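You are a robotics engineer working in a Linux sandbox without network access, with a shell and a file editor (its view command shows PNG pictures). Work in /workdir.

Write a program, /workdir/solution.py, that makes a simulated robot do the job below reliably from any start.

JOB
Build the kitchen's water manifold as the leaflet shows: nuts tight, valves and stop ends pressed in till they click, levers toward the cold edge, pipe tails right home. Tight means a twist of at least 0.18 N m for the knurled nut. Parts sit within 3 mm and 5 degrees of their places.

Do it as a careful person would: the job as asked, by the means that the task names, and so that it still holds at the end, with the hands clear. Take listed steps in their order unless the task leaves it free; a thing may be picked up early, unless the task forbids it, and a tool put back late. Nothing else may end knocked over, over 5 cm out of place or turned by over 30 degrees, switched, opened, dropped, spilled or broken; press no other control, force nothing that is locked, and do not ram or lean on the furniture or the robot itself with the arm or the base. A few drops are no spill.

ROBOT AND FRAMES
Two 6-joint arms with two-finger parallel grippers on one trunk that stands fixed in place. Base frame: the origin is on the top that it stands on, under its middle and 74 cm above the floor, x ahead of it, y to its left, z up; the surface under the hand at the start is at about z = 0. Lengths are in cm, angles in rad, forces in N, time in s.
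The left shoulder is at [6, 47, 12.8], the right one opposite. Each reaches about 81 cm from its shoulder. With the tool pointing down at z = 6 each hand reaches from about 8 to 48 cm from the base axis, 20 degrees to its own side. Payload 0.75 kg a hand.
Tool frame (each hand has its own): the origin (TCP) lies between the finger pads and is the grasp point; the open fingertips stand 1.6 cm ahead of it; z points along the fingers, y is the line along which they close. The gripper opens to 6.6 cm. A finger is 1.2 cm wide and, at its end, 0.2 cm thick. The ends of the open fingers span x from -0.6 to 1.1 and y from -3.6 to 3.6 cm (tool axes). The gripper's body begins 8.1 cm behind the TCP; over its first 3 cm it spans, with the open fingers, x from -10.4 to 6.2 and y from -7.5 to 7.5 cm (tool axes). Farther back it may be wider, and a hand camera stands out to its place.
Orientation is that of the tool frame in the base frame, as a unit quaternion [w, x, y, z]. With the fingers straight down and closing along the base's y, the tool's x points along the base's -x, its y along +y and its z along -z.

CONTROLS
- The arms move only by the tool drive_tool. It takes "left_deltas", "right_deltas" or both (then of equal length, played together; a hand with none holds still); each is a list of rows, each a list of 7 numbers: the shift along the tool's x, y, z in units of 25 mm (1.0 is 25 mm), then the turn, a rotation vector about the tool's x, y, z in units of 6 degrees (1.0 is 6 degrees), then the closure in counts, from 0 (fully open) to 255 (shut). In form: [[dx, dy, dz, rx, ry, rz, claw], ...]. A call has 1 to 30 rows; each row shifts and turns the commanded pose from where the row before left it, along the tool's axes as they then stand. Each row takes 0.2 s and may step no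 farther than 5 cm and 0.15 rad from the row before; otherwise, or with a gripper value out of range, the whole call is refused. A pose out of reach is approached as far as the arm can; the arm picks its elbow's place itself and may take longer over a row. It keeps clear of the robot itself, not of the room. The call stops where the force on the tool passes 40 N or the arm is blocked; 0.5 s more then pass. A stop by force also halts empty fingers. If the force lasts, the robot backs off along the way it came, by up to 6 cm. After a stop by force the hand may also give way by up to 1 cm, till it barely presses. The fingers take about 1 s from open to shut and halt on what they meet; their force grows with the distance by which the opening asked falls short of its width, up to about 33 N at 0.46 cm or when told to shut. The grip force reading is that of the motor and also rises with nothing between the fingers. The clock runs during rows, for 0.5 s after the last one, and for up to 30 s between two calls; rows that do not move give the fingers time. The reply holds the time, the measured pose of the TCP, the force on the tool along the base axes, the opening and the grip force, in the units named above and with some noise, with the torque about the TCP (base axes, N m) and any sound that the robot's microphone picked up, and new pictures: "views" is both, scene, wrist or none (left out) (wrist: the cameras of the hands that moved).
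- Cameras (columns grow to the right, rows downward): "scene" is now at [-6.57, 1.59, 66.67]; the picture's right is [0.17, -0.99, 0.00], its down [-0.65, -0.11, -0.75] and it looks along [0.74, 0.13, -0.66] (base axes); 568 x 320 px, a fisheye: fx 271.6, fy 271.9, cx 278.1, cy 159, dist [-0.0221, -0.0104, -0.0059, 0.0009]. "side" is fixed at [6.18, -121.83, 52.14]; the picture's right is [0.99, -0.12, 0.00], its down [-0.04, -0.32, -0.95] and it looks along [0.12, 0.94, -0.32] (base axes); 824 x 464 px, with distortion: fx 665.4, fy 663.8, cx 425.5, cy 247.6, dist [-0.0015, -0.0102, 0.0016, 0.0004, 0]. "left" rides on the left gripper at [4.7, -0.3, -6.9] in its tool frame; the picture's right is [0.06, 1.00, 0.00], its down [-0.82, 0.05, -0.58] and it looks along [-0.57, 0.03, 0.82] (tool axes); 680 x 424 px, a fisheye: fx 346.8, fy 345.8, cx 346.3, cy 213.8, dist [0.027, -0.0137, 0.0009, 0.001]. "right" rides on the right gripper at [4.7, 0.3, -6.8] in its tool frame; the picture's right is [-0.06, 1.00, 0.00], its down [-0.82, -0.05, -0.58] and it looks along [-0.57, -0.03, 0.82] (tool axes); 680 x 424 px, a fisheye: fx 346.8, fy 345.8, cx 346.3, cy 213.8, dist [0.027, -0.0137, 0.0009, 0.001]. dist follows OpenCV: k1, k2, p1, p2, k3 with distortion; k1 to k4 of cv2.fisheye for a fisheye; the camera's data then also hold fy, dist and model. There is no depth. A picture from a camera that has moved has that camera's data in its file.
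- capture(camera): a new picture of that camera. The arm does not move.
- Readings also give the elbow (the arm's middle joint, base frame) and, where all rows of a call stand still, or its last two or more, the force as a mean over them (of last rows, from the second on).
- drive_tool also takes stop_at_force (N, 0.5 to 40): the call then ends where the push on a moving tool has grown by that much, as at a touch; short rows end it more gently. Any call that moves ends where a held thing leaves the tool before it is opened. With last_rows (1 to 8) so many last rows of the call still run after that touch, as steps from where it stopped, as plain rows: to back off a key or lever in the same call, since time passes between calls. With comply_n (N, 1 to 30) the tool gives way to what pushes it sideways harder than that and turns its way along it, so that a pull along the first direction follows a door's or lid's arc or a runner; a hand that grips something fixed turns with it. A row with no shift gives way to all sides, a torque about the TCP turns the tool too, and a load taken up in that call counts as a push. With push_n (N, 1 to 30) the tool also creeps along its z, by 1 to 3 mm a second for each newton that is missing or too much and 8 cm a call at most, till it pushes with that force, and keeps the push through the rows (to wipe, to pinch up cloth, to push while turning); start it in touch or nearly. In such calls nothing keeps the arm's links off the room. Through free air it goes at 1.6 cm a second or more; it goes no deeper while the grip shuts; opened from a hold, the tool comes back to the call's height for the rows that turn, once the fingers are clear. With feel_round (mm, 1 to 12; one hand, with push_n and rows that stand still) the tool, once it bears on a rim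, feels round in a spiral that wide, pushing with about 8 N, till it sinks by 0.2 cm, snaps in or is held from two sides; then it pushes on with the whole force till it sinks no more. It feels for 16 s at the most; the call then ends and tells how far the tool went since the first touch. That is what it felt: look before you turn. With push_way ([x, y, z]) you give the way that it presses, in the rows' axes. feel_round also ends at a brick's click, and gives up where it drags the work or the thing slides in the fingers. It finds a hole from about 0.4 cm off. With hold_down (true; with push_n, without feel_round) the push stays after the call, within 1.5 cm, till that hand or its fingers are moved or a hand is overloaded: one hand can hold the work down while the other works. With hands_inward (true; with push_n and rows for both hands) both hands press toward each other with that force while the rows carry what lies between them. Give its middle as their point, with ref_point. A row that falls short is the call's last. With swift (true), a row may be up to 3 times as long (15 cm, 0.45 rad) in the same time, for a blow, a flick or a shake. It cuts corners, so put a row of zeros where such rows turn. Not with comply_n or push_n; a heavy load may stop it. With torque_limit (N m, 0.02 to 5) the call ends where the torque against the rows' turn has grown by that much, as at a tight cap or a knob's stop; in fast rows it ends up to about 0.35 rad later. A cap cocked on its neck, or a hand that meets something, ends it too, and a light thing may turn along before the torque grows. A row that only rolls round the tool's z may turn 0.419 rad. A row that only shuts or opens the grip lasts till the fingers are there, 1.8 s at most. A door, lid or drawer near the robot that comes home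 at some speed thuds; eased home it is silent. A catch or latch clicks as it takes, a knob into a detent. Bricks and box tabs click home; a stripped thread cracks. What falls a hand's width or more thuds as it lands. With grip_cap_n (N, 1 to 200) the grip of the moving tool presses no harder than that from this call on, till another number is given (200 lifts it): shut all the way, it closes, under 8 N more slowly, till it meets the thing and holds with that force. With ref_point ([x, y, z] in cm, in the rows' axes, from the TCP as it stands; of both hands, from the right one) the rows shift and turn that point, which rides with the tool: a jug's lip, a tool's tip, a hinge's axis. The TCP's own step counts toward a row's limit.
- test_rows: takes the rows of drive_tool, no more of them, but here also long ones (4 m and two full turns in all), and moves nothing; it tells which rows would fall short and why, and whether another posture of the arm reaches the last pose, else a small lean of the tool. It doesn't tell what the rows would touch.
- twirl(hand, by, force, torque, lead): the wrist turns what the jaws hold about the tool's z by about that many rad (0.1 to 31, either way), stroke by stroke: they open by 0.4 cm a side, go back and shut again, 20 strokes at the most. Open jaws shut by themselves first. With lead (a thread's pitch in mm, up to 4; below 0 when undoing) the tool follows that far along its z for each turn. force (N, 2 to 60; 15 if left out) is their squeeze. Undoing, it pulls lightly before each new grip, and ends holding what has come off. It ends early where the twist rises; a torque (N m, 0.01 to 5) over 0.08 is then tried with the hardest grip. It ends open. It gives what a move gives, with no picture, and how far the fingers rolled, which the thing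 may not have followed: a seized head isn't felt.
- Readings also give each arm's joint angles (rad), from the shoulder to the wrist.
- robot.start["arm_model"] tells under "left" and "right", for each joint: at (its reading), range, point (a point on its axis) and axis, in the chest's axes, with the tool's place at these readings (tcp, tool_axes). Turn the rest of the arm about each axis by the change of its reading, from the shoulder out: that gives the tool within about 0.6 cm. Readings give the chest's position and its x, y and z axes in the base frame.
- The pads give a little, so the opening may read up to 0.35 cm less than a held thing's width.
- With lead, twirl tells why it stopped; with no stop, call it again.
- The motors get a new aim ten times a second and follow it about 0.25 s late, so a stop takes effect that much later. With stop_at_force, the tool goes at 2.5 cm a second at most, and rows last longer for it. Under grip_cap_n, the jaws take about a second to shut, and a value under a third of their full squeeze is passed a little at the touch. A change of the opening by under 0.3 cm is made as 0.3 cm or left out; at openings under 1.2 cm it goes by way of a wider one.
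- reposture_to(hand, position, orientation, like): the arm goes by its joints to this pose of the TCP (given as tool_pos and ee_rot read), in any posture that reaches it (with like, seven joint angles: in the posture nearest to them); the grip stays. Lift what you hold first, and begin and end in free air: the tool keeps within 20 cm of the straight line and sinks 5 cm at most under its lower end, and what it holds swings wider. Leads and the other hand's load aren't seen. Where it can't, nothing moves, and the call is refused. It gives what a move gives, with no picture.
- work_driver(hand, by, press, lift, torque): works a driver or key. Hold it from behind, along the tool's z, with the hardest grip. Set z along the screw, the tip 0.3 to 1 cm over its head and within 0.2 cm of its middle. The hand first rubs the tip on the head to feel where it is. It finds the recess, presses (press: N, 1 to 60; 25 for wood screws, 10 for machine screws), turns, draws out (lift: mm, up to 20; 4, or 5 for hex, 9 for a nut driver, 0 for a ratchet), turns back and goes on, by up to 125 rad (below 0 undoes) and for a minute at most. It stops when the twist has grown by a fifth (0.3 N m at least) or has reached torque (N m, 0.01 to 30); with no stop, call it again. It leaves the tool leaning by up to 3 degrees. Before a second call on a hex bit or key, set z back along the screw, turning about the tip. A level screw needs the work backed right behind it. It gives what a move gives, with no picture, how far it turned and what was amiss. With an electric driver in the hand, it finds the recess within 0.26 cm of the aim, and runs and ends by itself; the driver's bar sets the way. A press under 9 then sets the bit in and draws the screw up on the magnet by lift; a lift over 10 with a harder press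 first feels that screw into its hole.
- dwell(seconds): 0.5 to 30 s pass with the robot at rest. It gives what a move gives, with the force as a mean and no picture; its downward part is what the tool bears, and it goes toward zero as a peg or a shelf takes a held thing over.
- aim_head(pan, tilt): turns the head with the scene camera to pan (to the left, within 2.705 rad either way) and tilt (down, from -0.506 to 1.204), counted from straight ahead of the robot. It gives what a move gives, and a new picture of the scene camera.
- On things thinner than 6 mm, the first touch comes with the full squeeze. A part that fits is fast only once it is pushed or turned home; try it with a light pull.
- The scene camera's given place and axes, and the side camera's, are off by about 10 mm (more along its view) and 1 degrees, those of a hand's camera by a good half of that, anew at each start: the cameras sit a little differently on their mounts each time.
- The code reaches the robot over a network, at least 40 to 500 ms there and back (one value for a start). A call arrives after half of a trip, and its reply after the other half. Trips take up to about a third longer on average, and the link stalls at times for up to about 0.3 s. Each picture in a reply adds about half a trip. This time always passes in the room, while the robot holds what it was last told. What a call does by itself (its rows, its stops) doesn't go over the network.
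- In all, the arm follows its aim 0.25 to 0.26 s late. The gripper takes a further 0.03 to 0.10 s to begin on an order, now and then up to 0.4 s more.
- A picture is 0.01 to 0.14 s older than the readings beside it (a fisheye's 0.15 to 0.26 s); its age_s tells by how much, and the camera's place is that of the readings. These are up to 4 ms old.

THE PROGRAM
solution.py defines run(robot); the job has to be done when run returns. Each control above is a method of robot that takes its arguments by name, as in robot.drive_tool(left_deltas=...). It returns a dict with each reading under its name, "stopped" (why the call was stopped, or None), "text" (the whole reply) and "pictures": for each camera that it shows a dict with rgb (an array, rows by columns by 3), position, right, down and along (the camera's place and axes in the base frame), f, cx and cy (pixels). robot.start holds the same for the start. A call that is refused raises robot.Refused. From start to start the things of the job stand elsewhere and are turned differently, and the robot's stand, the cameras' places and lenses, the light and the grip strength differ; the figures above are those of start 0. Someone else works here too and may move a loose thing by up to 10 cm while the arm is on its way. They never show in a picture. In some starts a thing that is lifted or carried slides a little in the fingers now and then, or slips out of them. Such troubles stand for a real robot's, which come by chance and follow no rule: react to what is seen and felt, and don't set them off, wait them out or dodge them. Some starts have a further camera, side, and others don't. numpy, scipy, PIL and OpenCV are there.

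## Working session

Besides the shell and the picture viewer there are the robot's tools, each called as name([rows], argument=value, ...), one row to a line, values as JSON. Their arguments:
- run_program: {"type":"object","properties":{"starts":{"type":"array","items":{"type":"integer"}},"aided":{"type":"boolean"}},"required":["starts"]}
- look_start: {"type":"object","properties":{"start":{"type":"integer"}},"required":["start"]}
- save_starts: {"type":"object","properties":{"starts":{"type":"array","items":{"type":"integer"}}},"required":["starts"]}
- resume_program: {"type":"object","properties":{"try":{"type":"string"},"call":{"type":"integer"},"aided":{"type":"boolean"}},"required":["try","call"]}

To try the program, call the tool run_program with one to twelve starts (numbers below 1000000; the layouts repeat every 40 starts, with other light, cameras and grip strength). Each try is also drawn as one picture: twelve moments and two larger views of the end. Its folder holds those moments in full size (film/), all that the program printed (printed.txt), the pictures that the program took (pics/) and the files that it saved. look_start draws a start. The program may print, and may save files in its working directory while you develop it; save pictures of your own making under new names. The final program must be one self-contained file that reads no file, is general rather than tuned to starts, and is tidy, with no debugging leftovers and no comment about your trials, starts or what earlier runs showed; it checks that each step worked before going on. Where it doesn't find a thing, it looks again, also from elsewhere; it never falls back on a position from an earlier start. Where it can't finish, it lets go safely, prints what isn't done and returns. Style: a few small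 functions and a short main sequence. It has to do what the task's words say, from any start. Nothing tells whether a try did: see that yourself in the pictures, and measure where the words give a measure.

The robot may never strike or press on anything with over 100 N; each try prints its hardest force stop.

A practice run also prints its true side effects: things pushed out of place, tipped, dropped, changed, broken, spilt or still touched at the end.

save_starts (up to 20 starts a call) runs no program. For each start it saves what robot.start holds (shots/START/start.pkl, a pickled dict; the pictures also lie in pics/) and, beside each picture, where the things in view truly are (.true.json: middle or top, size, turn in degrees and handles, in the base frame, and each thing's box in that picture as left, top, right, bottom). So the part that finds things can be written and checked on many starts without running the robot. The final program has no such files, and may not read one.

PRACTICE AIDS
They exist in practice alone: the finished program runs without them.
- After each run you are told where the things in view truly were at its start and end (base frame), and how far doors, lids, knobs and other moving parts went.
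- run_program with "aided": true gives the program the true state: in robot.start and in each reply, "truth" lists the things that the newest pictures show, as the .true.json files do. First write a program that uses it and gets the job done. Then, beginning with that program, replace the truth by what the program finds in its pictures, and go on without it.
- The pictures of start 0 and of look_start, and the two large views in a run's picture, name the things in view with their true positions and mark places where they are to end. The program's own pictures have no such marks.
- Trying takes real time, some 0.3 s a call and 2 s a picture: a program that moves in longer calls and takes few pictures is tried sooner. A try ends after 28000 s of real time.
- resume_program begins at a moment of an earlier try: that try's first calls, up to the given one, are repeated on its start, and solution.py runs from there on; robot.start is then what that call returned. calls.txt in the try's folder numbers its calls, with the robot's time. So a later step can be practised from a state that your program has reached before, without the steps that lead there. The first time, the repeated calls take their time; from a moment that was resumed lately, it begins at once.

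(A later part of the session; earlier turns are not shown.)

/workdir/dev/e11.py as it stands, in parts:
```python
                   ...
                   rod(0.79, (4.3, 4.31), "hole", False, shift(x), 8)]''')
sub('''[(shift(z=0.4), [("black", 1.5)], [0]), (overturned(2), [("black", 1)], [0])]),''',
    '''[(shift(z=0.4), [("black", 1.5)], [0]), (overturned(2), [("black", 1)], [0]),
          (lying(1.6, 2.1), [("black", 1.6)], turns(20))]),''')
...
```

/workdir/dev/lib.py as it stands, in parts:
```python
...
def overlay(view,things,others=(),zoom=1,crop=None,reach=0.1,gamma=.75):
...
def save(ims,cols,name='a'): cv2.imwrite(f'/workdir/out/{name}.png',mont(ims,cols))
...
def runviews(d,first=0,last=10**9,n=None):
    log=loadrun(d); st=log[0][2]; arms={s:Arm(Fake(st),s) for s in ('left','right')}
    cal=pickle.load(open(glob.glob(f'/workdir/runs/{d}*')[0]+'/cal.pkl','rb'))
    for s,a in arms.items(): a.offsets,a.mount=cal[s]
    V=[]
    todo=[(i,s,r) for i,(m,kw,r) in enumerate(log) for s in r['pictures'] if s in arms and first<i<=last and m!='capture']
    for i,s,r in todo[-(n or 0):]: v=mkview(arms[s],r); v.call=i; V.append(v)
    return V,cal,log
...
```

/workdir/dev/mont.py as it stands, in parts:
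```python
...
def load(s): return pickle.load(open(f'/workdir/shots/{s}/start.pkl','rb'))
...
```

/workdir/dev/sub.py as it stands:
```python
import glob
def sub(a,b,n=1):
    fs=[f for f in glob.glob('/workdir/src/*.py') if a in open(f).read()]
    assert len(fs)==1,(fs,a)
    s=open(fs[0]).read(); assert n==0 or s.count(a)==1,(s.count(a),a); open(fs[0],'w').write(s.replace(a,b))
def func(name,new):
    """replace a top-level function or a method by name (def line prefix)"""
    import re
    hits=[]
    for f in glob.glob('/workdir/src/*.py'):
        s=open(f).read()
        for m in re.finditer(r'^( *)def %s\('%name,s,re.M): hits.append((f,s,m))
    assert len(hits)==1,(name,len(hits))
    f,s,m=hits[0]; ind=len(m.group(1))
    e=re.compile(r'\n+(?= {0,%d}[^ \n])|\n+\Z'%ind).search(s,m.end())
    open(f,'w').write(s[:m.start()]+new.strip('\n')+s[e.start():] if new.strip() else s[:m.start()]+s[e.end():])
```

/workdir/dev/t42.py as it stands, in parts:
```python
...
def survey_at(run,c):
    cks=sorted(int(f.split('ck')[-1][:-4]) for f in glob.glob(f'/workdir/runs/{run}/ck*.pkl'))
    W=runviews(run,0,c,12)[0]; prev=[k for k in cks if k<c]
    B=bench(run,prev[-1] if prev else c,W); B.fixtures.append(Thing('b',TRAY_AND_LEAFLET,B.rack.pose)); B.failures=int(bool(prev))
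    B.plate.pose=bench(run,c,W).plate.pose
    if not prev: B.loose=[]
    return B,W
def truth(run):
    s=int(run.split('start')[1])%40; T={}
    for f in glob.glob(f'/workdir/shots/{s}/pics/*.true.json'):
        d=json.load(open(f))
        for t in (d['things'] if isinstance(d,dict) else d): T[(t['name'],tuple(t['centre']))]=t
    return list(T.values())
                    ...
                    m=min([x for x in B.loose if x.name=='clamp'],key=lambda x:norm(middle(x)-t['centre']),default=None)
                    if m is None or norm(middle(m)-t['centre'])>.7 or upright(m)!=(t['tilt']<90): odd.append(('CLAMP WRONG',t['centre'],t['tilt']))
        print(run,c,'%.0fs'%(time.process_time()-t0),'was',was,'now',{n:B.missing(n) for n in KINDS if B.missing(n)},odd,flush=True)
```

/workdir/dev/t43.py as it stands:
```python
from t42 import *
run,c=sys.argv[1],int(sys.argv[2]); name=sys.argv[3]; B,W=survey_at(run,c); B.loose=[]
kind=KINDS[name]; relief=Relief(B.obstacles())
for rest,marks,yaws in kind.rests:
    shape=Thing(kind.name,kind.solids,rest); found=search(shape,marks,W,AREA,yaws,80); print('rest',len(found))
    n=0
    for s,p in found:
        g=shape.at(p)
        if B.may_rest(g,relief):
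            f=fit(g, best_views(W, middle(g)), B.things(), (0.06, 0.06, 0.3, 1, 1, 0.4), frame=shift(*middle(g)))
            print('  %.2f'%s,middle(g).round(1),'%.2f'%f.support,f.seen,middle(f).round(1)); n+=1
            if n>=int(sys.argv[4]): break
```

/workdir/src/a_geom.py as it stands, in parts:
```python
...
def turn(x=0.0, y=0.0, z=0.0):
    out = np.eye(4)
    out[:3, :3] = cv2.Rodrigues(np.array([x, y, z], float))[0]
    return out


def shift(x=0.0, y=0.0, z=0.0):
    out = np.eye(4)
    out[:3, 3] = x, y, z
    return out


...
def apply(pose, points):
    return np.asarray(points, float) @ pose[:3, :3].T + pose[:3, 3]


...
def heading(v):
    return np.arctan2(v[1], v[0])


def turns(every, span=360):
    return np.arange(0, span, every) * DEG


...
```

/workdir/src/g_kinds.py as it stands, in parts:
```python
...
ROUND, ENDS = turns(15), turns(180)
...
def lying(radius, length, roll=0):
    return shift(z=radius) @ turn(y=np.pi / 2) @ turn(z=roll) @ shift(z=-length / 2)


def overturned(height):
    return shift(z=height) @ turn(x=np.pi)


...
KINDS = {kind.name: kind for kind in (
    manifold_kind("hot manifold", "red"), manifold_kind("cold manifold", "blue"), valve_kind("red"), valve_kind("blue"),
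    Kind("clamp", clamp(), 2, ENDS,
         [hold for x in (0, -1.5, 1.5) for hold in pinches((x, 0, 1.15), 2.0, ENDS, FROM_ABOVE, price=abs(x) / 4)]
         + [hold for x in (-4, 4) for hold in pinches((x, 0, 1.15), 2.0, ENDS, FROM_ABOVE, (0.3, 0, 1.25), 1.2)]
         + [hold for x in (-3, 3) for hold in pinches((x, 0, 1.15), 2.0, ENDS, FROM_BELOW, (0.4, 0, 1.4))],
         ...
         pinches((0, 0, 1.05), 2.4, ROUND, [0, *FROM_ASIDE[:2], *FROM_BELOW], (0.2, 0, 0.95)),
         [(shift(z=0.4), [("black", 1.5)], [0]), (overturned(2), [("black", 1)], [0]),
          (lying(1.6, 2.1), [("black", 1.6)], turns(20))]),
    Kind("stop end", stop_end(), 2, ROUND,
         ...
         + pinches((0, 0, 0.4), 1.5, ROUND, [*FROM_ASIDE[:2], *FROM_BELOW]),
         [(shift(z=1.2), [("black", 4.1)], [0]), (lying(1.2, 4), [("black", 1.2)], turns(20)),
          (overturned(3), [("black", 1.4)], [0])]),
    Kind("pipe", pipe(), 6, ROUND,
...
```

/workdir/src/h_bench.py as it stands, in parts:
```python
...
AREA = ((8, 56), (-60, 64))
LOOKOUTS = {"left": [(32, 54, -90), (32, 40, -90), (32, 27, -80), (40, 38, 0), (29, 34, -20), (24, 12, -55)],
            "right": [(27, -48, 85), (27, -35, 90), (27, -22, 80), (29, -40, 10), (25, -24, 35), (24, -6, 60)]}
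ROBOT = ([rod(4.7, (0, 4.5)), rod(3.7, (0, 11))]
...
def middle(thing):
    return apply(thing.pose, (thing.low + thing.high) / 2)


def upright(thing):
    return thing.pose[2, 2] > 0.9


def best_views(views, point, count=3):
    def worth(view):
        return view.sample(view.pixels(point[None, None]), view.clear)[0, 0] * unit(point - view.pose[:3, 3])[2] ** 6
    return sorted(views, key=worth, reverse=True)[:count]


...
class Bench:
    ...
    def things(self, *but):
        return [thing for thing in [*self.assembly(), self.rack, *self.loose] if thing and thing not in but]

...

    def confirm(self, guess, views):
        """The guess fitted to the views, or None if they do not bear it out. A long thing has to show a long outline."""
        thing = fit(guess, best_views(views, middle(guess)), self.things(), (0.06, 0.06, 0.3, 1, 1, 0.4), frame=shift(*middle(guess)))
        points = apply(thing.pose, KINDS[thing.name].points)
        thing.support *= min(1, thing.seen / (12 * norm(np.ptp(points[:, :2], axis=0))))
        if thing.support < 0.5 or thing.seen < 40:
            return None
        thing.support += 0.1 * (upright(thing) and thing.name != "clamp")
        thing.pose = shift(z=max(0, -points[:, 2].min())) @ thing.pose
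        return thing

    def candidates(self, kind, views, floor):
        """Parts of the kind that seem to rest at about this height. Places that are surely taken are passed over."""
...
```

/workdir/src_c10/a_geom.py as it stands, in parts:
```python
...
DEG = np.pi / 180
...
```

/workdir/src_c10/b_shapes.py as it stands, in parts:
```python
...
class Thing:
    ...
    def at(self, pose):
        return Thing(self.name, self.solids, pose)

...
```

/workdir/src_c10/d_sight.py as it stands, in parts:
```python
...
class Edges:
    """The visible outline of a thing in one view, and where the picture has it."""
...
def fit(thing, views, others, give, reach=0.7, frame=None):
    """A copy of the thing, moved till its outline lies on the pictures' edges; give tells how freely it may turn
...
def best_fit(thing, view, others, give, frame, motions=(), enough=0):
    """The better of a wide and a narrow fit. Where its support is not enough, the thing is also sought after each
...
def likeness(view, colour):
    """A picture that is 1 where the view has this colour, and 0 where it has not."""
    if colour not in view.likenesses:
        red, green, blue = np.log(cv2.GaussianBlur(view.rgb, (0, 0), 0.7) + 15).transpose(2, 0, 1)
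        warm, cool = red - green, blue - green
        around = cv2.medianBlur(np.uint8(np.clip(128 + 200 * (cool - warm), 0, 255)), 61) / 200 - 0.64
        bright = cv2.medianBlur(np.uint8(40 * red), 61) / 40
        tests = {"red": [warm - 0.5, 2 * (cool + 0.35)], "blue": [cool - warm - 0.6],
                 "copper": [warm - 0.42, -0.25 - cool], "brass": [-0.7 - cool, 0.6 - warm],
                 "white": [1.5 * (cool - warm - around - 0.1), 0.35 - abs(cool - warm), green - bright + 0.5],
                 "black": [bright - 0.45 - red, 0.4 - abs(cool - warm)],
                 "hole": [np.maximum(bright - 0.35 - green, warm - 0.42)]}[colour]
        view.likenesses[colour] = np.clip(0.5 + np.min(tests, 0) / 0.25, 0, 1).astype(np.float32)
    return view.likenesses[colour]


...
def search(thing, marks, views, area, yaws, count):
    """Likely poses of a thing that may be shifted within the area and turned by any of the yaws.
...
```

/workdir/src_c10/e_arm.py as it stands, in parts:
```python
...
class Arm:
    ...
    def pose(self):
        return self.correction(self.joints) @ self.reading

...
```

View /workdir/out/a.png

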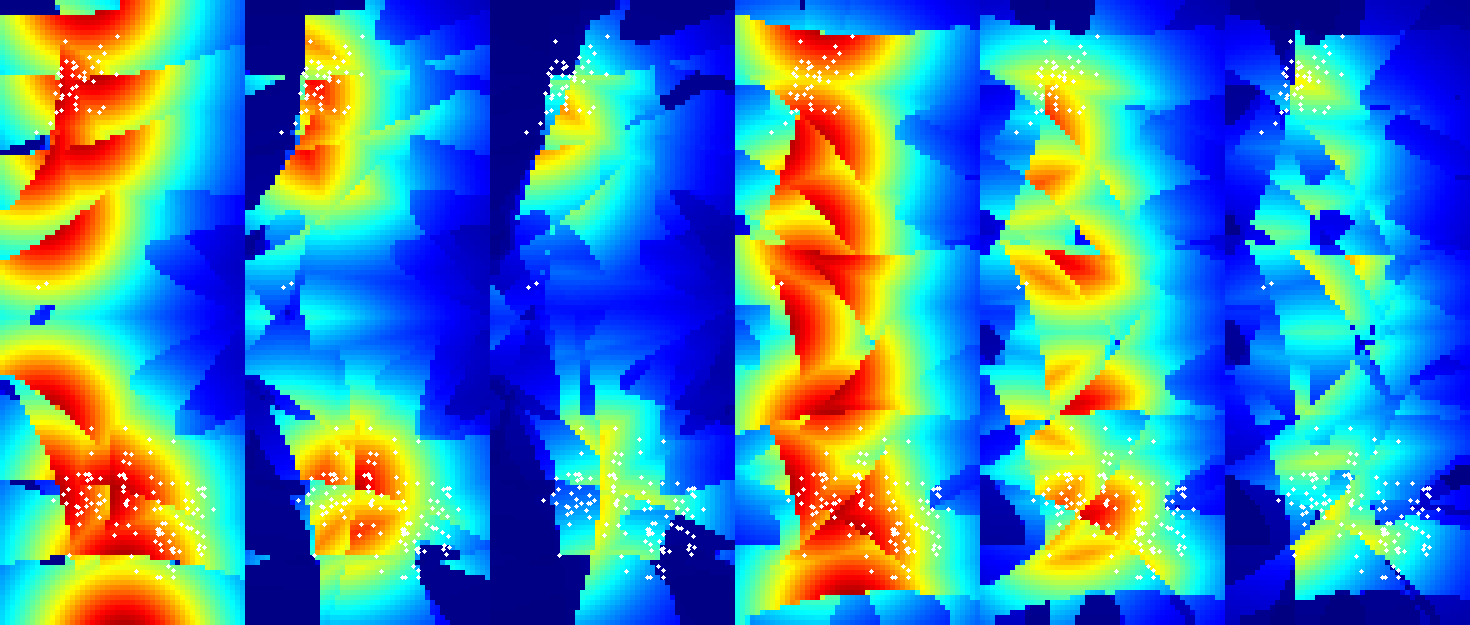

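```bash
cd /workdir/dev; python - <<'EOF'
from sub import *
func('confirm','''
    def confirm(self, guess, views):
        """The guess fitted to the views, or None if they do not bear it out or other things hide most of it."""
        views = best_views(views, middle(guess))
        thing = fit(guess, views, self.things(), (0.06, 0.06, 0.3, 1, 1, 0.4), frame=shift(*middle(guess)))
        thing.support *= min(1, 1.6 * thing.seen / (1 + sum(len(Edges(view, thing, []).points) for view in views)))
        if thing.support < 0.5 or thing.seen < 40:
            return None
        thing.support += 0.1 * (upright(thing) and thing.name != "clamp")
        thing.pose = shift(z=max(0, -apply(thing.pose, KINDS[thing.name].points)[:, 2].min())) @ thing.pose
        return thing
''')
sub('''                 "white": [1.5 * (cool - warm - around - 0.1), 0.35 - abs(cool - warm), green - bright + 0.5],''',
'''                 "white": [np.maximum(1.5 * (cool - warm - around - 0.1), 3 * (blue - np.log(260))),
                           0.35 - abs(cool - warm), green - bright + 0.5],''')
sub('''LOOKOUTS = {"left": [(32, 54, -90), (32, 40, -90), (32, 27, -80), (40, 38, 0), (29, 34, -20), (24, 12, -55)],
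            "right": [(27, -48, 85), (27, -35, 90), (27, -22, 80), (29, -40, 10), (25, -24, 35), (24, -6, 60)]}''',
'''LOOKOUTS = {"left": [(43, 50, -90), (29, 53, -90), (32, 40, -90), (32, 27, -80), (24, 12, -55), (32, 4, -20),
                     (29, 34, -20), (42, 43, 0)],
            "right": [(27, -48, 85), (27, -35, 90), (27, -22, 80), (24, -6, 60), (32, -12, -30), (25, -24, 35), (29, -40, 10)]}''')
s=open('t42.py').read().replace("runviews(run,0,c,12)","runviews(run,0,c,12 if run<'031' else 15)").replace("t['centre'])>.7","t['centre'])>1.3"); open('t42.py','w').write(s)
EOF
export OMP_NUM_THREADS=1; cd /workdir/dev; R=$(ls ../runs | grep -E "^0(28|30)"); A=$(echo "$R" | awk 'NR%2' | sed 's/$/:f/'); B=$(echo "$R" | awk 'NR%2==0' | sed 's/$/:f/'); (timeout 2000 python t42.py $A > ../out/s1.txt 2>&1 &) ; (timeout 2000 python t42.py $B > ../out/s2.txt 2>&1 &) ; sleep 480; cat ../out/s1.txt ../out/s2.txt | sed 's/np.float64//g'
```

```text
028_start100 60 39s was {'cold manifold': 1} now {'cold manifold': 1} [('blue valve', [24.9, -44.4, 1.3], (0.62), (0.0))]
028_start114 60 34s was {} now {} []
028_start82 58 36s was {} now {} [('red valve', [17.0, -4.1, 1.1], (0.75), (0.0)), ('blue valve', [14.5, -34.2, 1.1], (0.59), (0.0))]
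028_start84 58 35s was {} now {} []
028_start86 60 37s was {} now {} []
028_start90 60 34s was {} now {} []
030_start125 58 34s was {} now {} [('pipe', [38.2, -27.3, 4.4], (0.61), (1.0)), ('blue valve', [26.4, -44.1, 1.2], (0.59), (0.0))]
030_start128 58 33s was {} now {} [('red valve', [14.7, -3.1, 1.1], (0.89), (0.0))]
030_start131 60 32s was {} now {} []
030_start133 60 33s was {} now {} [('red valve', [19.1, -11.8, 4.2], (0.69), (1.0)), ('blue valve', [22.1, -41.2, 1.4], (0.69), (0.0))]
030_start137 60 32s was {} now {} [('blue valve', [20.1, -51.8, 1.1], (0.7), (0.0))]
030_start149 67 31s was {} now {} [('clamp', [50.7, 41.6, 0.8], (0.94), (-1.0)), ('blue valve', [28.0, -51.1, 1.1], (0.7), (-0.0))]
028_start105 60 37s was {'pipe': 1} now {'pipe': 1} [('blue valve', [30.8, -22.0, 4.2], (0.69), (1.0)), ('stop end', [24.6, -32.9, 2.2], (0.68), (1.0)), ('pipe', [30.9, -33.0, 4.3], (0.68), (1.0)), ('blue valve', [30.9, -16.6, 4.2], (0.64), (1.0))]
028_start81 58 34s was {} now {} [('clamp', [33.7, 54.0, 1.1], (0.65), (1.0))]
028_start83 60 35s was {} now {} [('CLAMP WRONG', [39.5, 41.1, 1.5], 0), ('CLAMP WRONG', [46.2, 42.1, 1.5], 0)]
028_start85 58 35s was {} now {} [('blue valve', [31.6, -16.6, 4.1], (0.66), (1.0)), ('blue valve', [26.4, -44.2, 1.1], (0.64), (0.0)), ('pipe', [38.2, -27.4, 4.3], (0.64), (1.0))]
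028_start88 58 36s was {} now {} [('red valve', [14.6, -3.1, 1.1], (0.81), (0.0))]
028_start97 60 35s was {} now {} [('blue valve', [20.0, -51.8, 1.1], (0.67), (0.0))]
030_start127 60 33s was {} now {} [('cold manifold', [26.2, 39.9, 3.0], (0.65), (1.0)), ('nut', [44.0, 26.6, 1.0], (0.6), (1.0))]
030_start129 58 33s was {'clamp': 1} now {} []
030_start132 60 33s was {} now {} []
030_start134 58 33s was {} now {} [('red valve', [20.1, -11.7, 4.4], (0.68), (1.0)), ('blue valve', [23.2, -43.3, 1.1], (0.68), (0.0)), ('blue valve', [26.6, -11.6, 4.2], (0.63), (1.0))]
030_start140 60 32s was {} now {} []
030_start154 60 31s was {} now {} [('blue valve', [25.3, -49.1, 1.1], (0.69), (0.0))]
```

```bash
cd /workdir/dev; export OMP_NUM_THREADS=1; (timeout 200 python t42.py -v 028_start83:f | grep -E "clamp" | cut -c1-150 > ../out/s1.txt) & timeout 200 python t43.py 028_start100 60 "cold manifold" 5; wait; cat ../out/s1.txt; grep -E "spot clamp|plan clamp" ../runs/028_start83/notes.txt; python - <<'EOF'
from t42 import *
for r in 'start100','start83':
    print([(t['name'],t['centre'],t['yaw']) for t in truth(r) if 'manif' in t['name'] or 'clamp' in t['name']])
EOF
```

```text
rest 75
  0.27 [23.9 42.8  2.8] 0.32 521 [23.8 43.1  3.2]
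  0.22 [ 34.6 -50.4   2.8] 0.14 455 [ 34.6 -50.3   2.9]
  0.22 [ 31.7 -33.4   2.8] 0.11 382 [ 32.  -33.5   2.9]
  0.22 [ 35.5 -48.6   2.8] 0.12 483 [ 35.2 -48.5   3.1]
  0.22 [ 13.6 -36.6   2.8] 0.19 289 [ 13.7 -36.6   3.2]
   cand clamp 0.9757281553398058 201 [40.83 39.88  1.89] 0.9992917380876294
   cand clamp 0.9642857142857143 191 [47.51 40.71  1.86] 0.9995453856000034
   cand clamp 0.7592592592592593 211 [47.86 40.49  2.09] -0.9983257167521151
   cand clamp 0.7487684729064039 198 [41.   39.99  2.3 ] -0.9963983325718656
   cand clamp 0.6745283018867925 207 [48.15 41.36  2.21] -0.9984292959919943
   cand clamp 0.5789473684210527 128 [39.53  5.82  0.83] 0.9990097798483002
   cand clamp 0.5673076923076923 203 [40.92 41.64  2.58] -0.9987732148688588
   cand clamp 0.5670995670995671 226 [40.86 37.65  2.51] -0.9987135556716822
   cand clamp 0.5658914728682171 124 [39.57 -0.39  0.95] 0.998218442470363
   cand clamp 0.5639097744360902 128 [39.72  1.73  0.74] 0.9993185978825
   cand clamp 0.5401785714285714 219 [46.88 38.3   2.15] -0.9988851680594663
   cand clamp 0.5223880597014925 129 [39.69  3.55  0.79] 0.9994071651517455
141 plan clamp 0.08 left lean 0.19 [33.81 13.63  2.97] False
145   spot clamp 0.93 110 [ 0.5  -0.4   0.66  0.11  0.07 -0.14]
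168 plan clamp 2.11 left lean 0.0 [17.13 -2.74  0.  ] False
171   spot clamp 0.94 108 [ 0.17  0.7  -0.09  0.12  0.12 -0.13]
194 plan clamp 0.03 right lean 0.52 [34.63 -7.85  3.06] False
199   spot clamp 0.95 111 [-0.62  0.65 -0.13 -0.17  0.34 -0.1 ]
[('manifold wall plate', [29.9, 2.2, 2.7], -11.0), ('hot manifold', [32.5, 35.1, 3.4], -90.0), ('cold manifold', [23.7, 41.9, 3.4], -107.0), ('bridge clamp', [48.1, 46.7, 1.1], 164.0), ('bridge clamp', [48.0, 38.3, 1.1], -24.0)]
[('manifold wall plate', [33.4, 3.8, 2.7], -86.0), ('hot manifold', [32.5, 35.1, 3.4], -90.0), ('cold manifold', [25.7, 35.1, 3.4], -90.0), ('bridge clamp', [39.5, 41.1, 1.5], -90.0), ('bridge clamp', [46.2, 42.1, 1.5], -112.0)]
```

```bash
cd /workdir/dev; export OMP_NUM_THREADS=1; grep -E "SURVEY|cand cold|spot cold" ../runs/028_start100/notes.txt | head -8; timeout 100 python - <<'EOF'
from t42 import *
B,W=survey_at('028_start100',60); ims=[]
for v in best_views(W,np.array([23.7,41.9,3]),2):
    ims+=[v.rgb[:,:,::-1].astype(np.uint8),(255*np.dstack([likeness(v,c) for c in('blue','brass','red')])).astype(np.uint8)]
save(ims,2)
EOF
```

```text
60 SURVEY missing {'cold manifold': 1}
132 SURVEY missing {'cold manifold': 1}
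166    cand cold manifold 0.83 502 [23.56 42.1   3.6 ] 1.0
166 SURVEY missing {}
169   spot cold manifold 0.86 245 [-0.06  0.71 -0.2  -0.07 -0.09 -0.11]
722 SURVEY missing {}
990 SURVEY missing {'red valve': 1}
1051 SURVEY missing {}
```

View /workdir/out/a.png

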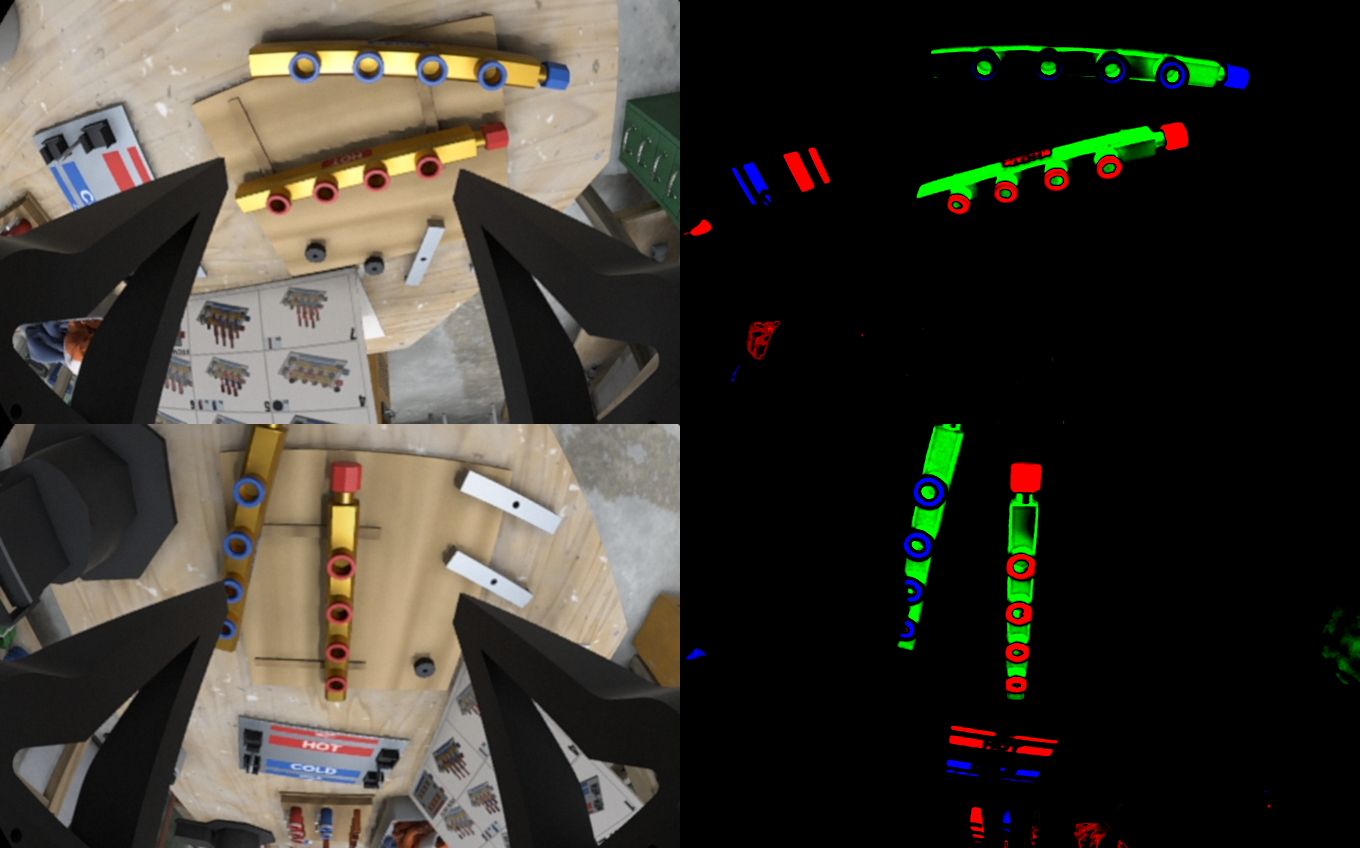

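```bash
cd /workdir/dev; export OMP_NUM_THREADS=1; timeout 200 python - <<'EOF'
from t42 import *
B,W=survey_at('028_start100',60); kind=KINDS['cold manifold']; rest,marks,yaws=kind.rests[0]
for end in ENDS:
    shape=Thing(kind.name,kind.solids,rest@turn(z=end))
    for s,p in search(shape,marks,W,AREA,turns(3,180),2):
        g=shape.at(p); f=fit(g, best_views(W, middle(g)), B.things(), (0.06, 0.06, 0.3, 1, 1, 0.4), frame=shift(*middle(g)))
        print('%.2f'%s,p[:3,3],heading(p[:,0])/DEG,'%.2f'%f.support,f.pose[:3,3],heading(f.pose[:,0])/DEG)
for v in best_views(W,np.array([23.7,41.9,3]),3):
    for g in (Thing('m',kind.solids,shift(23.1,40.5,1.2)@turn(z=-107*DEG)),):
        f=fit(g,[v],[],(0.06, 0.06, 0.3, 1, 1, 0.4),1.0,frame=shift(*middle(g))); print(v.call,f.support,f.pose[:3,3],heading(f.pose[:,0])/DEG)
EOF
```

```text
0.22 [ 32.5 -32.    0.6] 59.99999999999999 0.11 [ 32.73 -32.02   0.7 ] 59.07424092219306
0.22 [ 12.25 -35.75   0.6 ] 147.0 0.19 [ 12.23 -35.75   1.13] 146.87172425034413
0.27 [23.5  41.25  0.6 ] -105.0 0.32 [23.25 41.64  0.95] -106.1613302311927
0.22 [ 36.   -51.25   0.6 ] -33.00000000000002 0.14 [ 35.98 -51.12   0.74] -32.85405565081405
41 0.5879828326180258 [23.56 40.56  1.08] -105.85272405326423
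35 0.8181818181818182 [22.89 40.38  1.04] -106.03583972840137
33 0.7583892617449665 [22.92 40.27  1.18] -106.04543941658649
```

```bash
cd /workdir/dev; export OMP_NUM_THREADS=1; timeout 200 python - <<'EOF'
from t42 import *
B,W=survey_at('028_start100',60); kind=KINDS['cold manifold']
g=Thing('m',kind.solids,shift(23.5,41.25,.6)@turn(z=-105*DEG)); V=best_views(W, middle(g)); print([v.call for v in V])
for reach in .7,1.0,1.3,1.6:
    f=fit(g,V,B.things(), (0.06, 0.06, 0.3, 1, 1, 0.4),reach, frame=shift(*middle(g))); print(reach,'%.2f'%f.support,f.pose[:3,3])
f=g
for k in range(3):
    f=fit(f,V,B.things(), (0.06, 0.06, 0.3, 1, 1, 0.4), frame=shift(*middle(f))); print(k,'%.2f'%f.support,f.pose[:3,3])
cal=pickle.load(open('/workdir/runs/028_start100/cal.pkl','rb')); print(cal['left'][0]/DEG)
EOF
timeout 100 python t43.py 028_start105 60 pipe 9 | head -10
```

```text
[41, 35, 33]
0.7 0.32 [23.25 41.64  0.95]
1.0 0.69 [22.98 40.6   1.4 ]
1.3 0.69 [22.98 40.6   1.4 ]
1.6 0.70 [22.98 40.6   1.4 ]
0 0.32 [23.25 41.64  0.95]
1 0.33 [23.27 41.73  1.  ]
2 0.33 [23.28 41.78  1.01]
[-1.24 -0.11 -0.21  1.23  1.12  1.04]
rest 11
  0.44 [ 37.5 -22.2   4.3] 0.82 63 [ 37.7 -22.2   4.3]
  0.43 [ 30.8 -38.5   4.3] 0.63 82 [ 30.8 -38.4   4.2]
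  0.43 [ 37.2 -33.    4.3] 0.70 69 [ 37.2 -33.1   4.5]
  0.42 [ 37.5 -17.    4.3] 0.80 81 [ 37.6 -16.8   4.4]
  0.42 [ 31.  -33.    4.3] 0.58 66 [ 30.9 -33.    4.3]
  0.41 [ 37.2 -27.8   4.3] 0.40 83 [ 37.4 -27.4   4.4]
  0.22 [ 24.8 -22.8   4.3] 0.32 89 [ 24.7 -22.8   4.5]
  0.20 [ 24.5 -28.5   4.3] 0.26 80 [ 24.8 -28.    4.2]
  0.17 [ 24.8 -17.5   4.3] 0.36 76 [ 25.2 -17.1   3.8]
```

```bash
cd /workdir/dev; python - <<'EOF'
from sub import *
func('confirm','''
    def confirm(self, guess, views):
        """The guess fitted to the views, or None if they do not bear it out or other things hide most of it."""
        views, frame = best_views(views, middle(guess)), shift(*middle(guess))
        thing = fit(guess, views, self.things(), (0.06, 0.06, 0.3, 1, 1, 0.4), 0.67 + guess.high[0] / 30, frame)
        thing.support *= min(1, 1.6 * thing.seen / (1 + sum(len(Edges(view, thing, []).points) for view in views)))
        if thing.support < (0.38 if thing.name == "pipe" and upright(thing) else 0.5) or thing.seen < 40:
            return None
        thing.support += 0.1 * (upright(thing) and thing.name != "clamp")
        thing.pose = shift(z=max(0, -apply(thing.pose, KINDS[thing.name].points)[:, 2].min())) @ thing.pose
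        return thing
''')
EOF
export OMP_NUM_THREADS=1; (timeout 550 python t42.py 028_start100 028_start105:f 030_start125 030_start128 > ../out/s1.txt 2>&1 &) ; timeout 550 python t42.py 030_start129:209 030_start127 030_start131 030_start133 030_start140 030_start149 > ../out/s2.txt 2>&1; cat ../out/s1.txt ../out/s2.txt | sed 's/np.float64//g'
```

```text
028_start100 60 31s was {'cold manifold': 1} now {} [('blue valve', [24.9, -44.4, 1.3], (0.62), (0.0))]
028_start100 132 33s was {'cold manifold': 1} now {} [('blue valve', [24.9, -44.4, 1.3], (0.65), (0.0))]
028_start100 166 32s was {} now {} [('blue valve', [24.9, -44.4, 1.4], (0.56), (0.0))]
028_start105 60 29s was {'pipe': 1} now {} [('blue valve', [30.8, -22.0, 4.2], (0.69), (1.0)), ('pipe', [30.9, -33.0, 4.3], (0.68), (1.0)), ('blue valve', [30.9, -16.6, 4.2], (0.65), (1.0)), ('pipe', [37.4, -27.4, 4.4], (0.5), (1.0))]
030_start125 58 31s was {} now {} [('pipe', [38.2, -27.3, 4.4], (0.61), (1.0)), ('blue valve', [26.4, -44.1, 1.2], (0.59), (0.0))]
030_start125 237 44s was {'nut': 2, 'pipe': 1} now {'nut': 1} [('pipe', [38.3, -27.3, 4.3], (0.59), (1.0)), ('blue valve', [26.4, -44.1, 1.2], (0.57), (0.0)), ('nut', [43.0, 19.5, 1.4], (0.52), (-1.0))]
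030_start125 308 31s was {'pipe': 1} now {} [('blue valve', [31.5, -22.0, 4.1], (0.67), (1.0)), ('blue valve', [31.5, -16.5, 4.1], (0.64), (1.0)), ('pipe', [38.3, -27.3, 4.3], (0.58), (1.0)), ('blue valve', [26.4, -44.1, 1.2], (0.57), (0.0)), ('nut', [43.0, 19.6, 1.5], (0.56), (-1.0))]
030_start128 58 33s was {} now {} [('red valve', [14.7, -3.1, 1.1], (0.89), (0.0))]
030_start128 359 32s was {} now {} [('red valve', [14.7, -3.1, 1.1], (0.87), (0.0))]
030_start129 209 32s was {} now {} []
030_start127 60 32s was {} now {} [('cold manifold', [26.2, 39.9, 3.1], (0.65), (1.0)), ('nut', [44.0, 26.6, 1.0], (0.6), (1.0))]
030_start127 601 34s was {} now {} [('red valve', [25.1, -11.2, 3.7], (0.86), (0.0))]
030_start127 705 27s was {} now {} [('red valve', [18.9, -4.5, 1.1], (0.83), (0.0))]
030_start131 60 33s was {} now {} []
030_start131 258 33s was {} now {} []
030_start133 60 33s was {} now {} [('blue valve', [22.1, -41.2, 1.4], (0.68), (0.0))]
030_start133 1241 11s was {} now {} []
030_start140 60 33s was {} now {} []
030_start149 67 32s was {} now {} [('clamp', [50.7, 41.6, 0.8], (0.94), (-1.0)), ('blue valve', [28.0, -51.1, 1.1], (0.69), (-0.0))]
```

```bash
cd /workdir/dev; export OMP_NUM_THREADS=1; grep -E "spot nut" ../runs/030_start125/notes.txt | head -5; timeout 200 python t43.py 030_start125 308 nut 2; timeout 100 python - <<'EOF'
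from t42 import *
c=[int(l.split()[0]) for l in open('/workdir/runs/030_start125/notes.txt') if 'spot nut' in l]
ims=[]
for k in c[1:4]:
    v=runviews('030_start125',k-1,k)[0][0]; res=[]
    for name,P in [('up',shift(43,19.6,0)),('over',shift(43,19.6)@overturned(1.6))]+[('ly%d'%a,shift(43,19.6)@turn(z=a*DEG)@lying(1.245,2.1)) for a in range(0,360,30)]:
        f=fit(Thing('nut',KINDS['nut'].solids,P),[v],[],(0.03,0.03,0.2,0.6,0.6,0.12),frame=shift(43,19.6,1.2)); res.append((round(float(f.support),2),name,f))
    res.sort(key=lambda r:-r[0]); print([r[:2] for r in res[:6]],middle(res[0][2]))
    ims.append(overlay(v,[res[0][2]],zoom=4,crop=(400,400)))
save(ims,3)
EOF
```

```text
311   spot nut 0.84 50 [ 0.23  0.08  1.17  0.02 -0.04  0.01]
437   spot nut 0.42 50 [ 0.66  0.29  0.75  0.53 -0.09  0.01]
477   spot nut 0.39 49 [ 0.1  -0.39  5.85  0.36 -0.11 -0.02]
521   spot nut 0.35 50 [ 0.35  0.34  3.28  0.04 -0.09 -0.01]
563   spot nut 0.31 49 [-0.01 -0.13  0.72 -0.09 -0.09  0.01]
rest 50
  0.70 [42.  29.   1.2] 0.94 75 [41.7 29.3  1.7]
  0.56 [42.8 19.8  1.2] 0.48 61 [42.9 19.6  1.2]
rest 54
  0.62 [42.2 29.   1.2] 0.74 80 [41.7 29.3  2.2]
  0.58 [43.  19.5  1.2] 0.55 61 [43.  19.6  1.5]
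rest 69
  0.66 [41.8 29.2  1.6] 0.74 71 [41.3 29.4  2. ]
  0.55 [42.7 19.9  1.6] 0.46 52 [42.9 19.7  1.5]
[(0.54, 'ly180'), (0.46, 'over'), (0.43, 'ly90'), (0.41, 'ly0'), (0.4, 'ly330'), (0.36, 'up')] [43.33 19.54  1.25]
[(0.49, 'ly0'), (0.49, 'ly180'), (0.4, 'ly90'), (0.38, 'up'), (0.37, 'over'), (0.37, 'ly30')] [42.87 19.5   1.26]
[(0.42, 'ly180'), (0.4, 'ly90'), (0.35, 'ly240'), (0.35, 'ly270'), (0.29, 'over'), (0.29, 'ly30')] [43.46 19.44  1.2 ]
```

View /workdir/out/a.png

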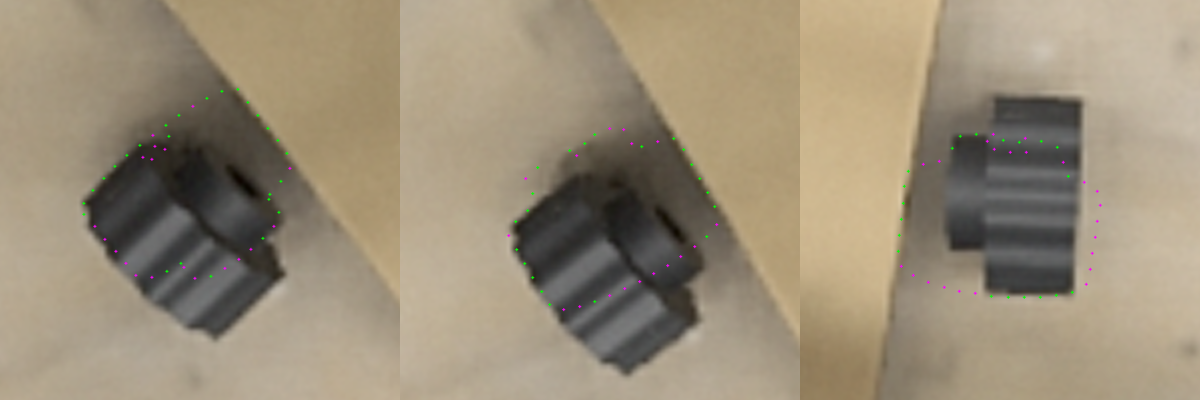

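```bash
cd /workdir/dev; export OMP_NUM_THREADS=1; timeout 200 python - <<'EOF'
from t42 import *
c=[int(l.split()[0]) for l in open('/workdir/runs/030_start125/notes.txt') if 'spot nut' in l]
ims=[]; kind=KINDS['nut']
for k in c[1:7]:
    v=runviews('030_start125',k-1,k)[0][0]; res=[]
    for n,(rest,marks,yaws) in enumerate(kind.rests):
      for s,P in search(Thing('nut',kind.solids,rest),marks,[v],((41,45),(17.6,21.6)),yaws,2):
        g=Thing('nut',kind.solids,P); f=best_fit(g,v,[],(0.03,0.03,0.2,0.6,0.6,0.12),shift(*middle(g))); res.append((round(float(f.support),2),n,round(float(s),2),round(heading(f.pose[:,2])/DEG),f))
    res.sort(key=lambda r:-r[0]); print([r[:4] for r in res[:4]],middle(res[0][-1]))
    ims.append(overlay(v,[res[0][-1]],zoom=4,crop=(400,400)))
save(ims,3)
EOF
```

```text
[(0.65, 2, 0.58, -179), (0.42, 1, 0.6, 109), (0.35, 0, 0.62, -157), (0.19, 2, 0.22, 13)] [43.26 19.59  1.62]
[(0.57, 2, 0.56, -179), (0.39, 0, 0.59, 17), (0.36, 1, 0.6, 59), (0.27, 2, 0.22, 16)] [43.25 19.57  1.63]
[(0.87, 2, 0.59, -81), (0.31, 1, 0.59, -2), (0.29, 0, 0.54, 115)] [43.75 19.3   1.58]
[(0.78, 2, 0.66, -81), (0.44, 1, 0.73, -150), (0.36, 0, 0.72, 36)] [43.61 19.25  1.61]
[(0.54, 2, 0.55, 5), (0.44, 1, 0.57, 87), (0.4, 0, 0.55, 140), (0.18, 2, 0.22, 57)] [42.7  19.45  1.6 ]
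[(0.51, 2, 0.57, -1), (0.43, 0, 0.55, 111), (0.35, 1, 0.57, -7), (0.26, 2, 0.22, 37)] [42.83 19.55  1.56]
```

View /workdir/out/a.png

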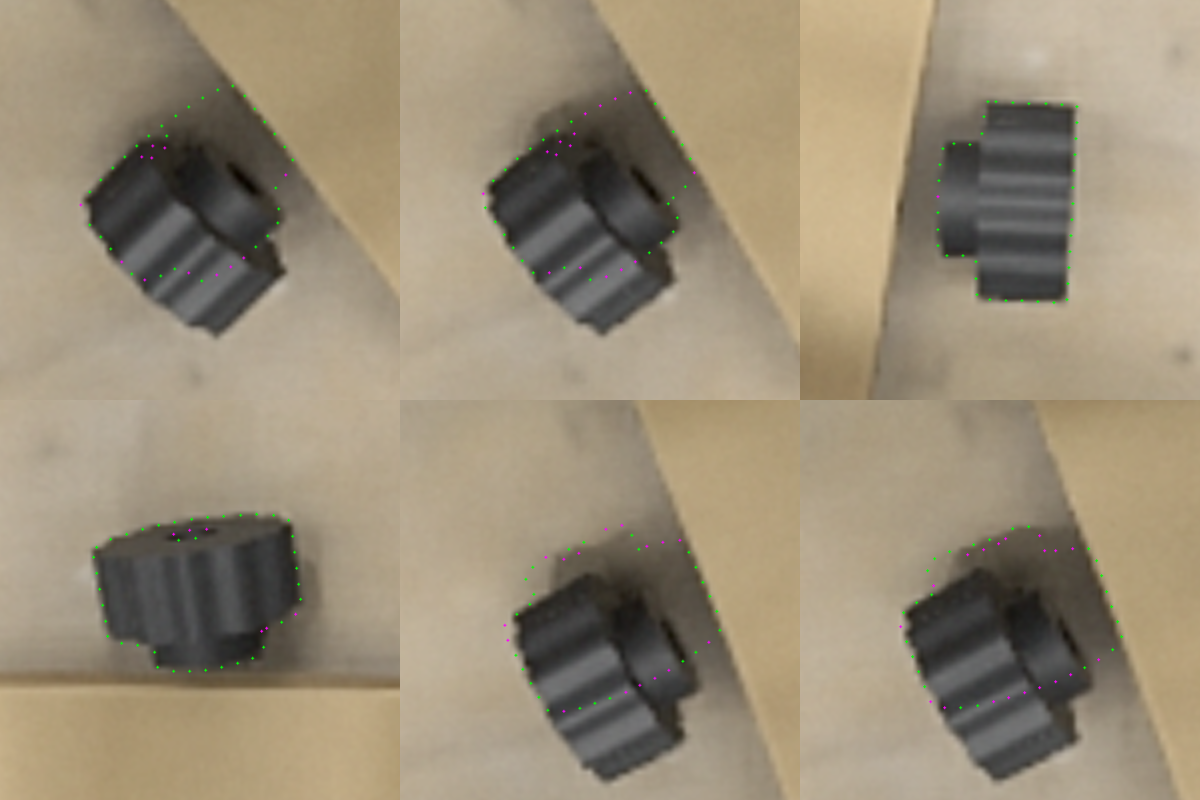

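```bash
cd /workdir/dev; python - <<'EOF'
from sub import *
sub('''[(shift(z=0.4), [("black", 1.5)], [0]), (overturned(2), [("black", 1)], [0]),
          (lying(1.6, 2.1), [("black", 1.6)], turns(20))]),''','''[(shift(z=0.4), [("black", 1.5)], [0]), (overturned(2), [("black", 1)], [0])]
         + [(lying(1.5, 2.1), [("black", 1.5)], [yaw]) for yaw in turns(45)]),''')
sub('''[(shift(z=1.2), [("black", 4.1)], [0]), (lying(1.2, 4), [("black", 1.2)], turns(20)),
          (overturned(3), [("black", 1.4)], [0])]),''','''[(shift(z=1.2), [("black", 4.1)], [0]), (overturned(3), [("black", 1.4)], [0])]
         + [(lying(1.2, 4), [("black", 1.2)], [yaw]) for yaw in turns(45)]),''')
EOF
export OMP_NUM_THREADS=1; timeout 250 python t42.py -v 030_start125:308 | grep -E "nut|stop|030" | sed 's/np.float64//g' | cut -c1-400 | head -24 > ../out/s1.txt &  timeout 250 python t42.py -v 030_start127:60 | grep -E "nut|stop|030" | sed 's/np.float64//g' | cut -c1-300 | awk 'NR<14 || /030/'; wait; cat ../out/s1.txt
```

```text
   cand stop end 1.035897435897436 73 [ 24.44 -27.76   2.59] 0.9999838300204259
   cand stop end 1.0333333333333334 70 [ 31.06 -22.55   2.49] 0.9999365660225493
   cand nut 0.8560975609756097 77 [41.3  33.52  1.3 ] 0.9999753166930411
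   cand nut 0.6419753086419753 76 [41.3  33.5   1.73] -0.9994517634256034
   cand nut 0.6206896551724138 53 [44.04 26.53  1.63] -0.004704962456024161
   cand nut 0.6 59 [44.03 26.59  1.05] 0.9999069631755662
   cand nut 0.5974025974025974 72 [41.02 33.6   1.64] -0.05076358869803716
   cand nut 0.5925925925925926 49 [44.22 26.61  1.68] -0.0018000138695530414
   cand stop end 0.5822784810126582 74 [40.94 33.79  1.31] -0.0038648829897087794
   cand nut 0.5806451612903226 57 [44.02 26.56  1.6 ] -0.999912543643636
   cand stop end 0.5662650602409639 78 [40.68 33.63  1.48] 0.006170723272699009
   cand nut 0.5614035087719298 52 [44.18 26.15  1.68] 0.010528770335305847
   cand stop end 0.5542168674698795 78 [41.02 33.15  1.35] -0.009948796208459232
030_start127 60 46s was {} now {} [('cold manifold', [26.2, 39.9, 3.1], (0.65), (1.0)), ('nut', [44.0, 26.5, 1.6], (0.62), (-0.0))]
   cand nut 1.0375 75 [41.65 29.29  1.72] 0.999981098141393
   cand stop end 0.8638888888888888 67 [ 31.86 -27.52   2.69] 0.9998926984477665
   cand stop end 0.8638888888888888 67 [ 31.86 -27.51   2.69] 0.9998584347268359
   cand stop end 0.8368421052631578 71 [ 25.34 -32.98   2.57] 0.9999725922973169
   cand stop end 0.7617647058823529 63 [ 25.55 -32.91   2.64] 0.9999689429081786
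   cand nut 0.7411764705882353 80 [41.66 29.28  2.22] -0.9999239939171088
   cand nut 0.7272727272727273 72 [41.33 29.36  2.03] -0.03095487886562281
   cand stop end 0.6714285714285714 65 [ 31.94 -16.67   2.63] 0.9999655187326801
   cand nut 0.6575342465753424 68 [41.5  29.46  1.91] -0.031105685137670258
   cand stop end 0.6140350877192983 52 [43.58 19.13  1.3 ] 0.012392537746330956
   cand stop end 0.6111111111111112 49 [43.23 19.48  1.2 ] -0.010547643410154229
   cand nut 0.6 61 [42.9  19.62  1.19] 0.999986317211753
   cand nut 0.5921052631578947 71 [41.9  29.28  1.95] 0.05198393299024155
   cand stop end 0.5822784810126582 74 [41.38 29.03  1.52] -0.008506362488244464
   cand stop end 0.569620253164557 74 [41.19 29.26  1.67] 0.002750515366289765
   cand nut 0.5606060606060606 61 [43.02 19.55  1.46] -0.9998888610949328
   cand nut 0.5538461538461539 60 [42.82 19.72  1.27] 0.009934834743279764
   cand stop end 0.5517241379310345 53 [43.22 19.56  1.64] -0.9996827361578473
   cand stop end 0.5512820512820513 73 [41.82 29.7   1.55] 0.004305412978900444
   cand nut 0.5507246376811594 64 [42.02 29.49  1.74] 0.033826274483295254
   cand nut 0.546875 59 [43.17 19.43  1.32] 0.01096502753280912
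   cand nut 0.5409836065573771 56 [42.77 19.59  1.28] 0.0006326267313507455
   cand nut 0.5373134328358209 62 [43.08 19.62  1.42] 0.023663495329871505
   cand nut 0.5333333333333333 70 [41.8  29.2   1.91] 0.061706970612249314
```

```bash
cd /workdir; for k in nut "stop end" pipe "red valve" "blue valve" "hot manifold" "cold manifold"; do echo -n "$k: "; grep -h "spot $k" runs/030*/notes.txt | sed "s/.*spot $k //" | awk '{print $1}' | sort -n | awk '{a[NR]=$1} END{for(i=1;i<=NR;i+=int(NR/24)+1) printf "%s ",a[i]; print "n="NR}'; done
```

```text
nut: 0.31 0.36 0.39 0.42 0.43 0.74 0.75 0.77 0.79 0.82 0.84 0.84 0.85 0.86 0.86 0.86 0.88 0.89 n=36
stop end: 0.85 0.87 0.88 0.88 0.89 0.89 0.89 0.89 0.89 0.89 0.9 0.9 n=24
pipe: 0.54 0.57 0.58 0.58 0.63 0.63 0.64 0.65 0.66 0.67 0.67 0.68 0.7 0.7 0.73 0.76 0.82 0.85 0.87 0.88 0.91 n=63
red valve: 0.11 0.73 0.73 0.76 0.76 0.78 0.79 0.8 0.8 0.81 0.82 0.83 0.83 0.84 0.84 0.85 0.85 0.85 0.87 0.88 0.89 0.9 0.92 n=46
blue valve: 0.46 0.61 0.66 0.68 0.72 0.73 0.73 0.74 0.75 0.76 0.76 0.78 0.79 0.79 0.79 0.83 0.85 0.86 0.86 0.92 n=40
hot manifold: 0.89 0.9 0.9 0.9 0.91 0.91 0.91 0.91 0.93 0.93 0.94 0.95 0.95 n=13
cold manifold: 0.77 0.79 0.8 0.82 0.83 0.84 0.85 0.85 0.86 0.87 0.87 0.9 0.91 n=13
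```

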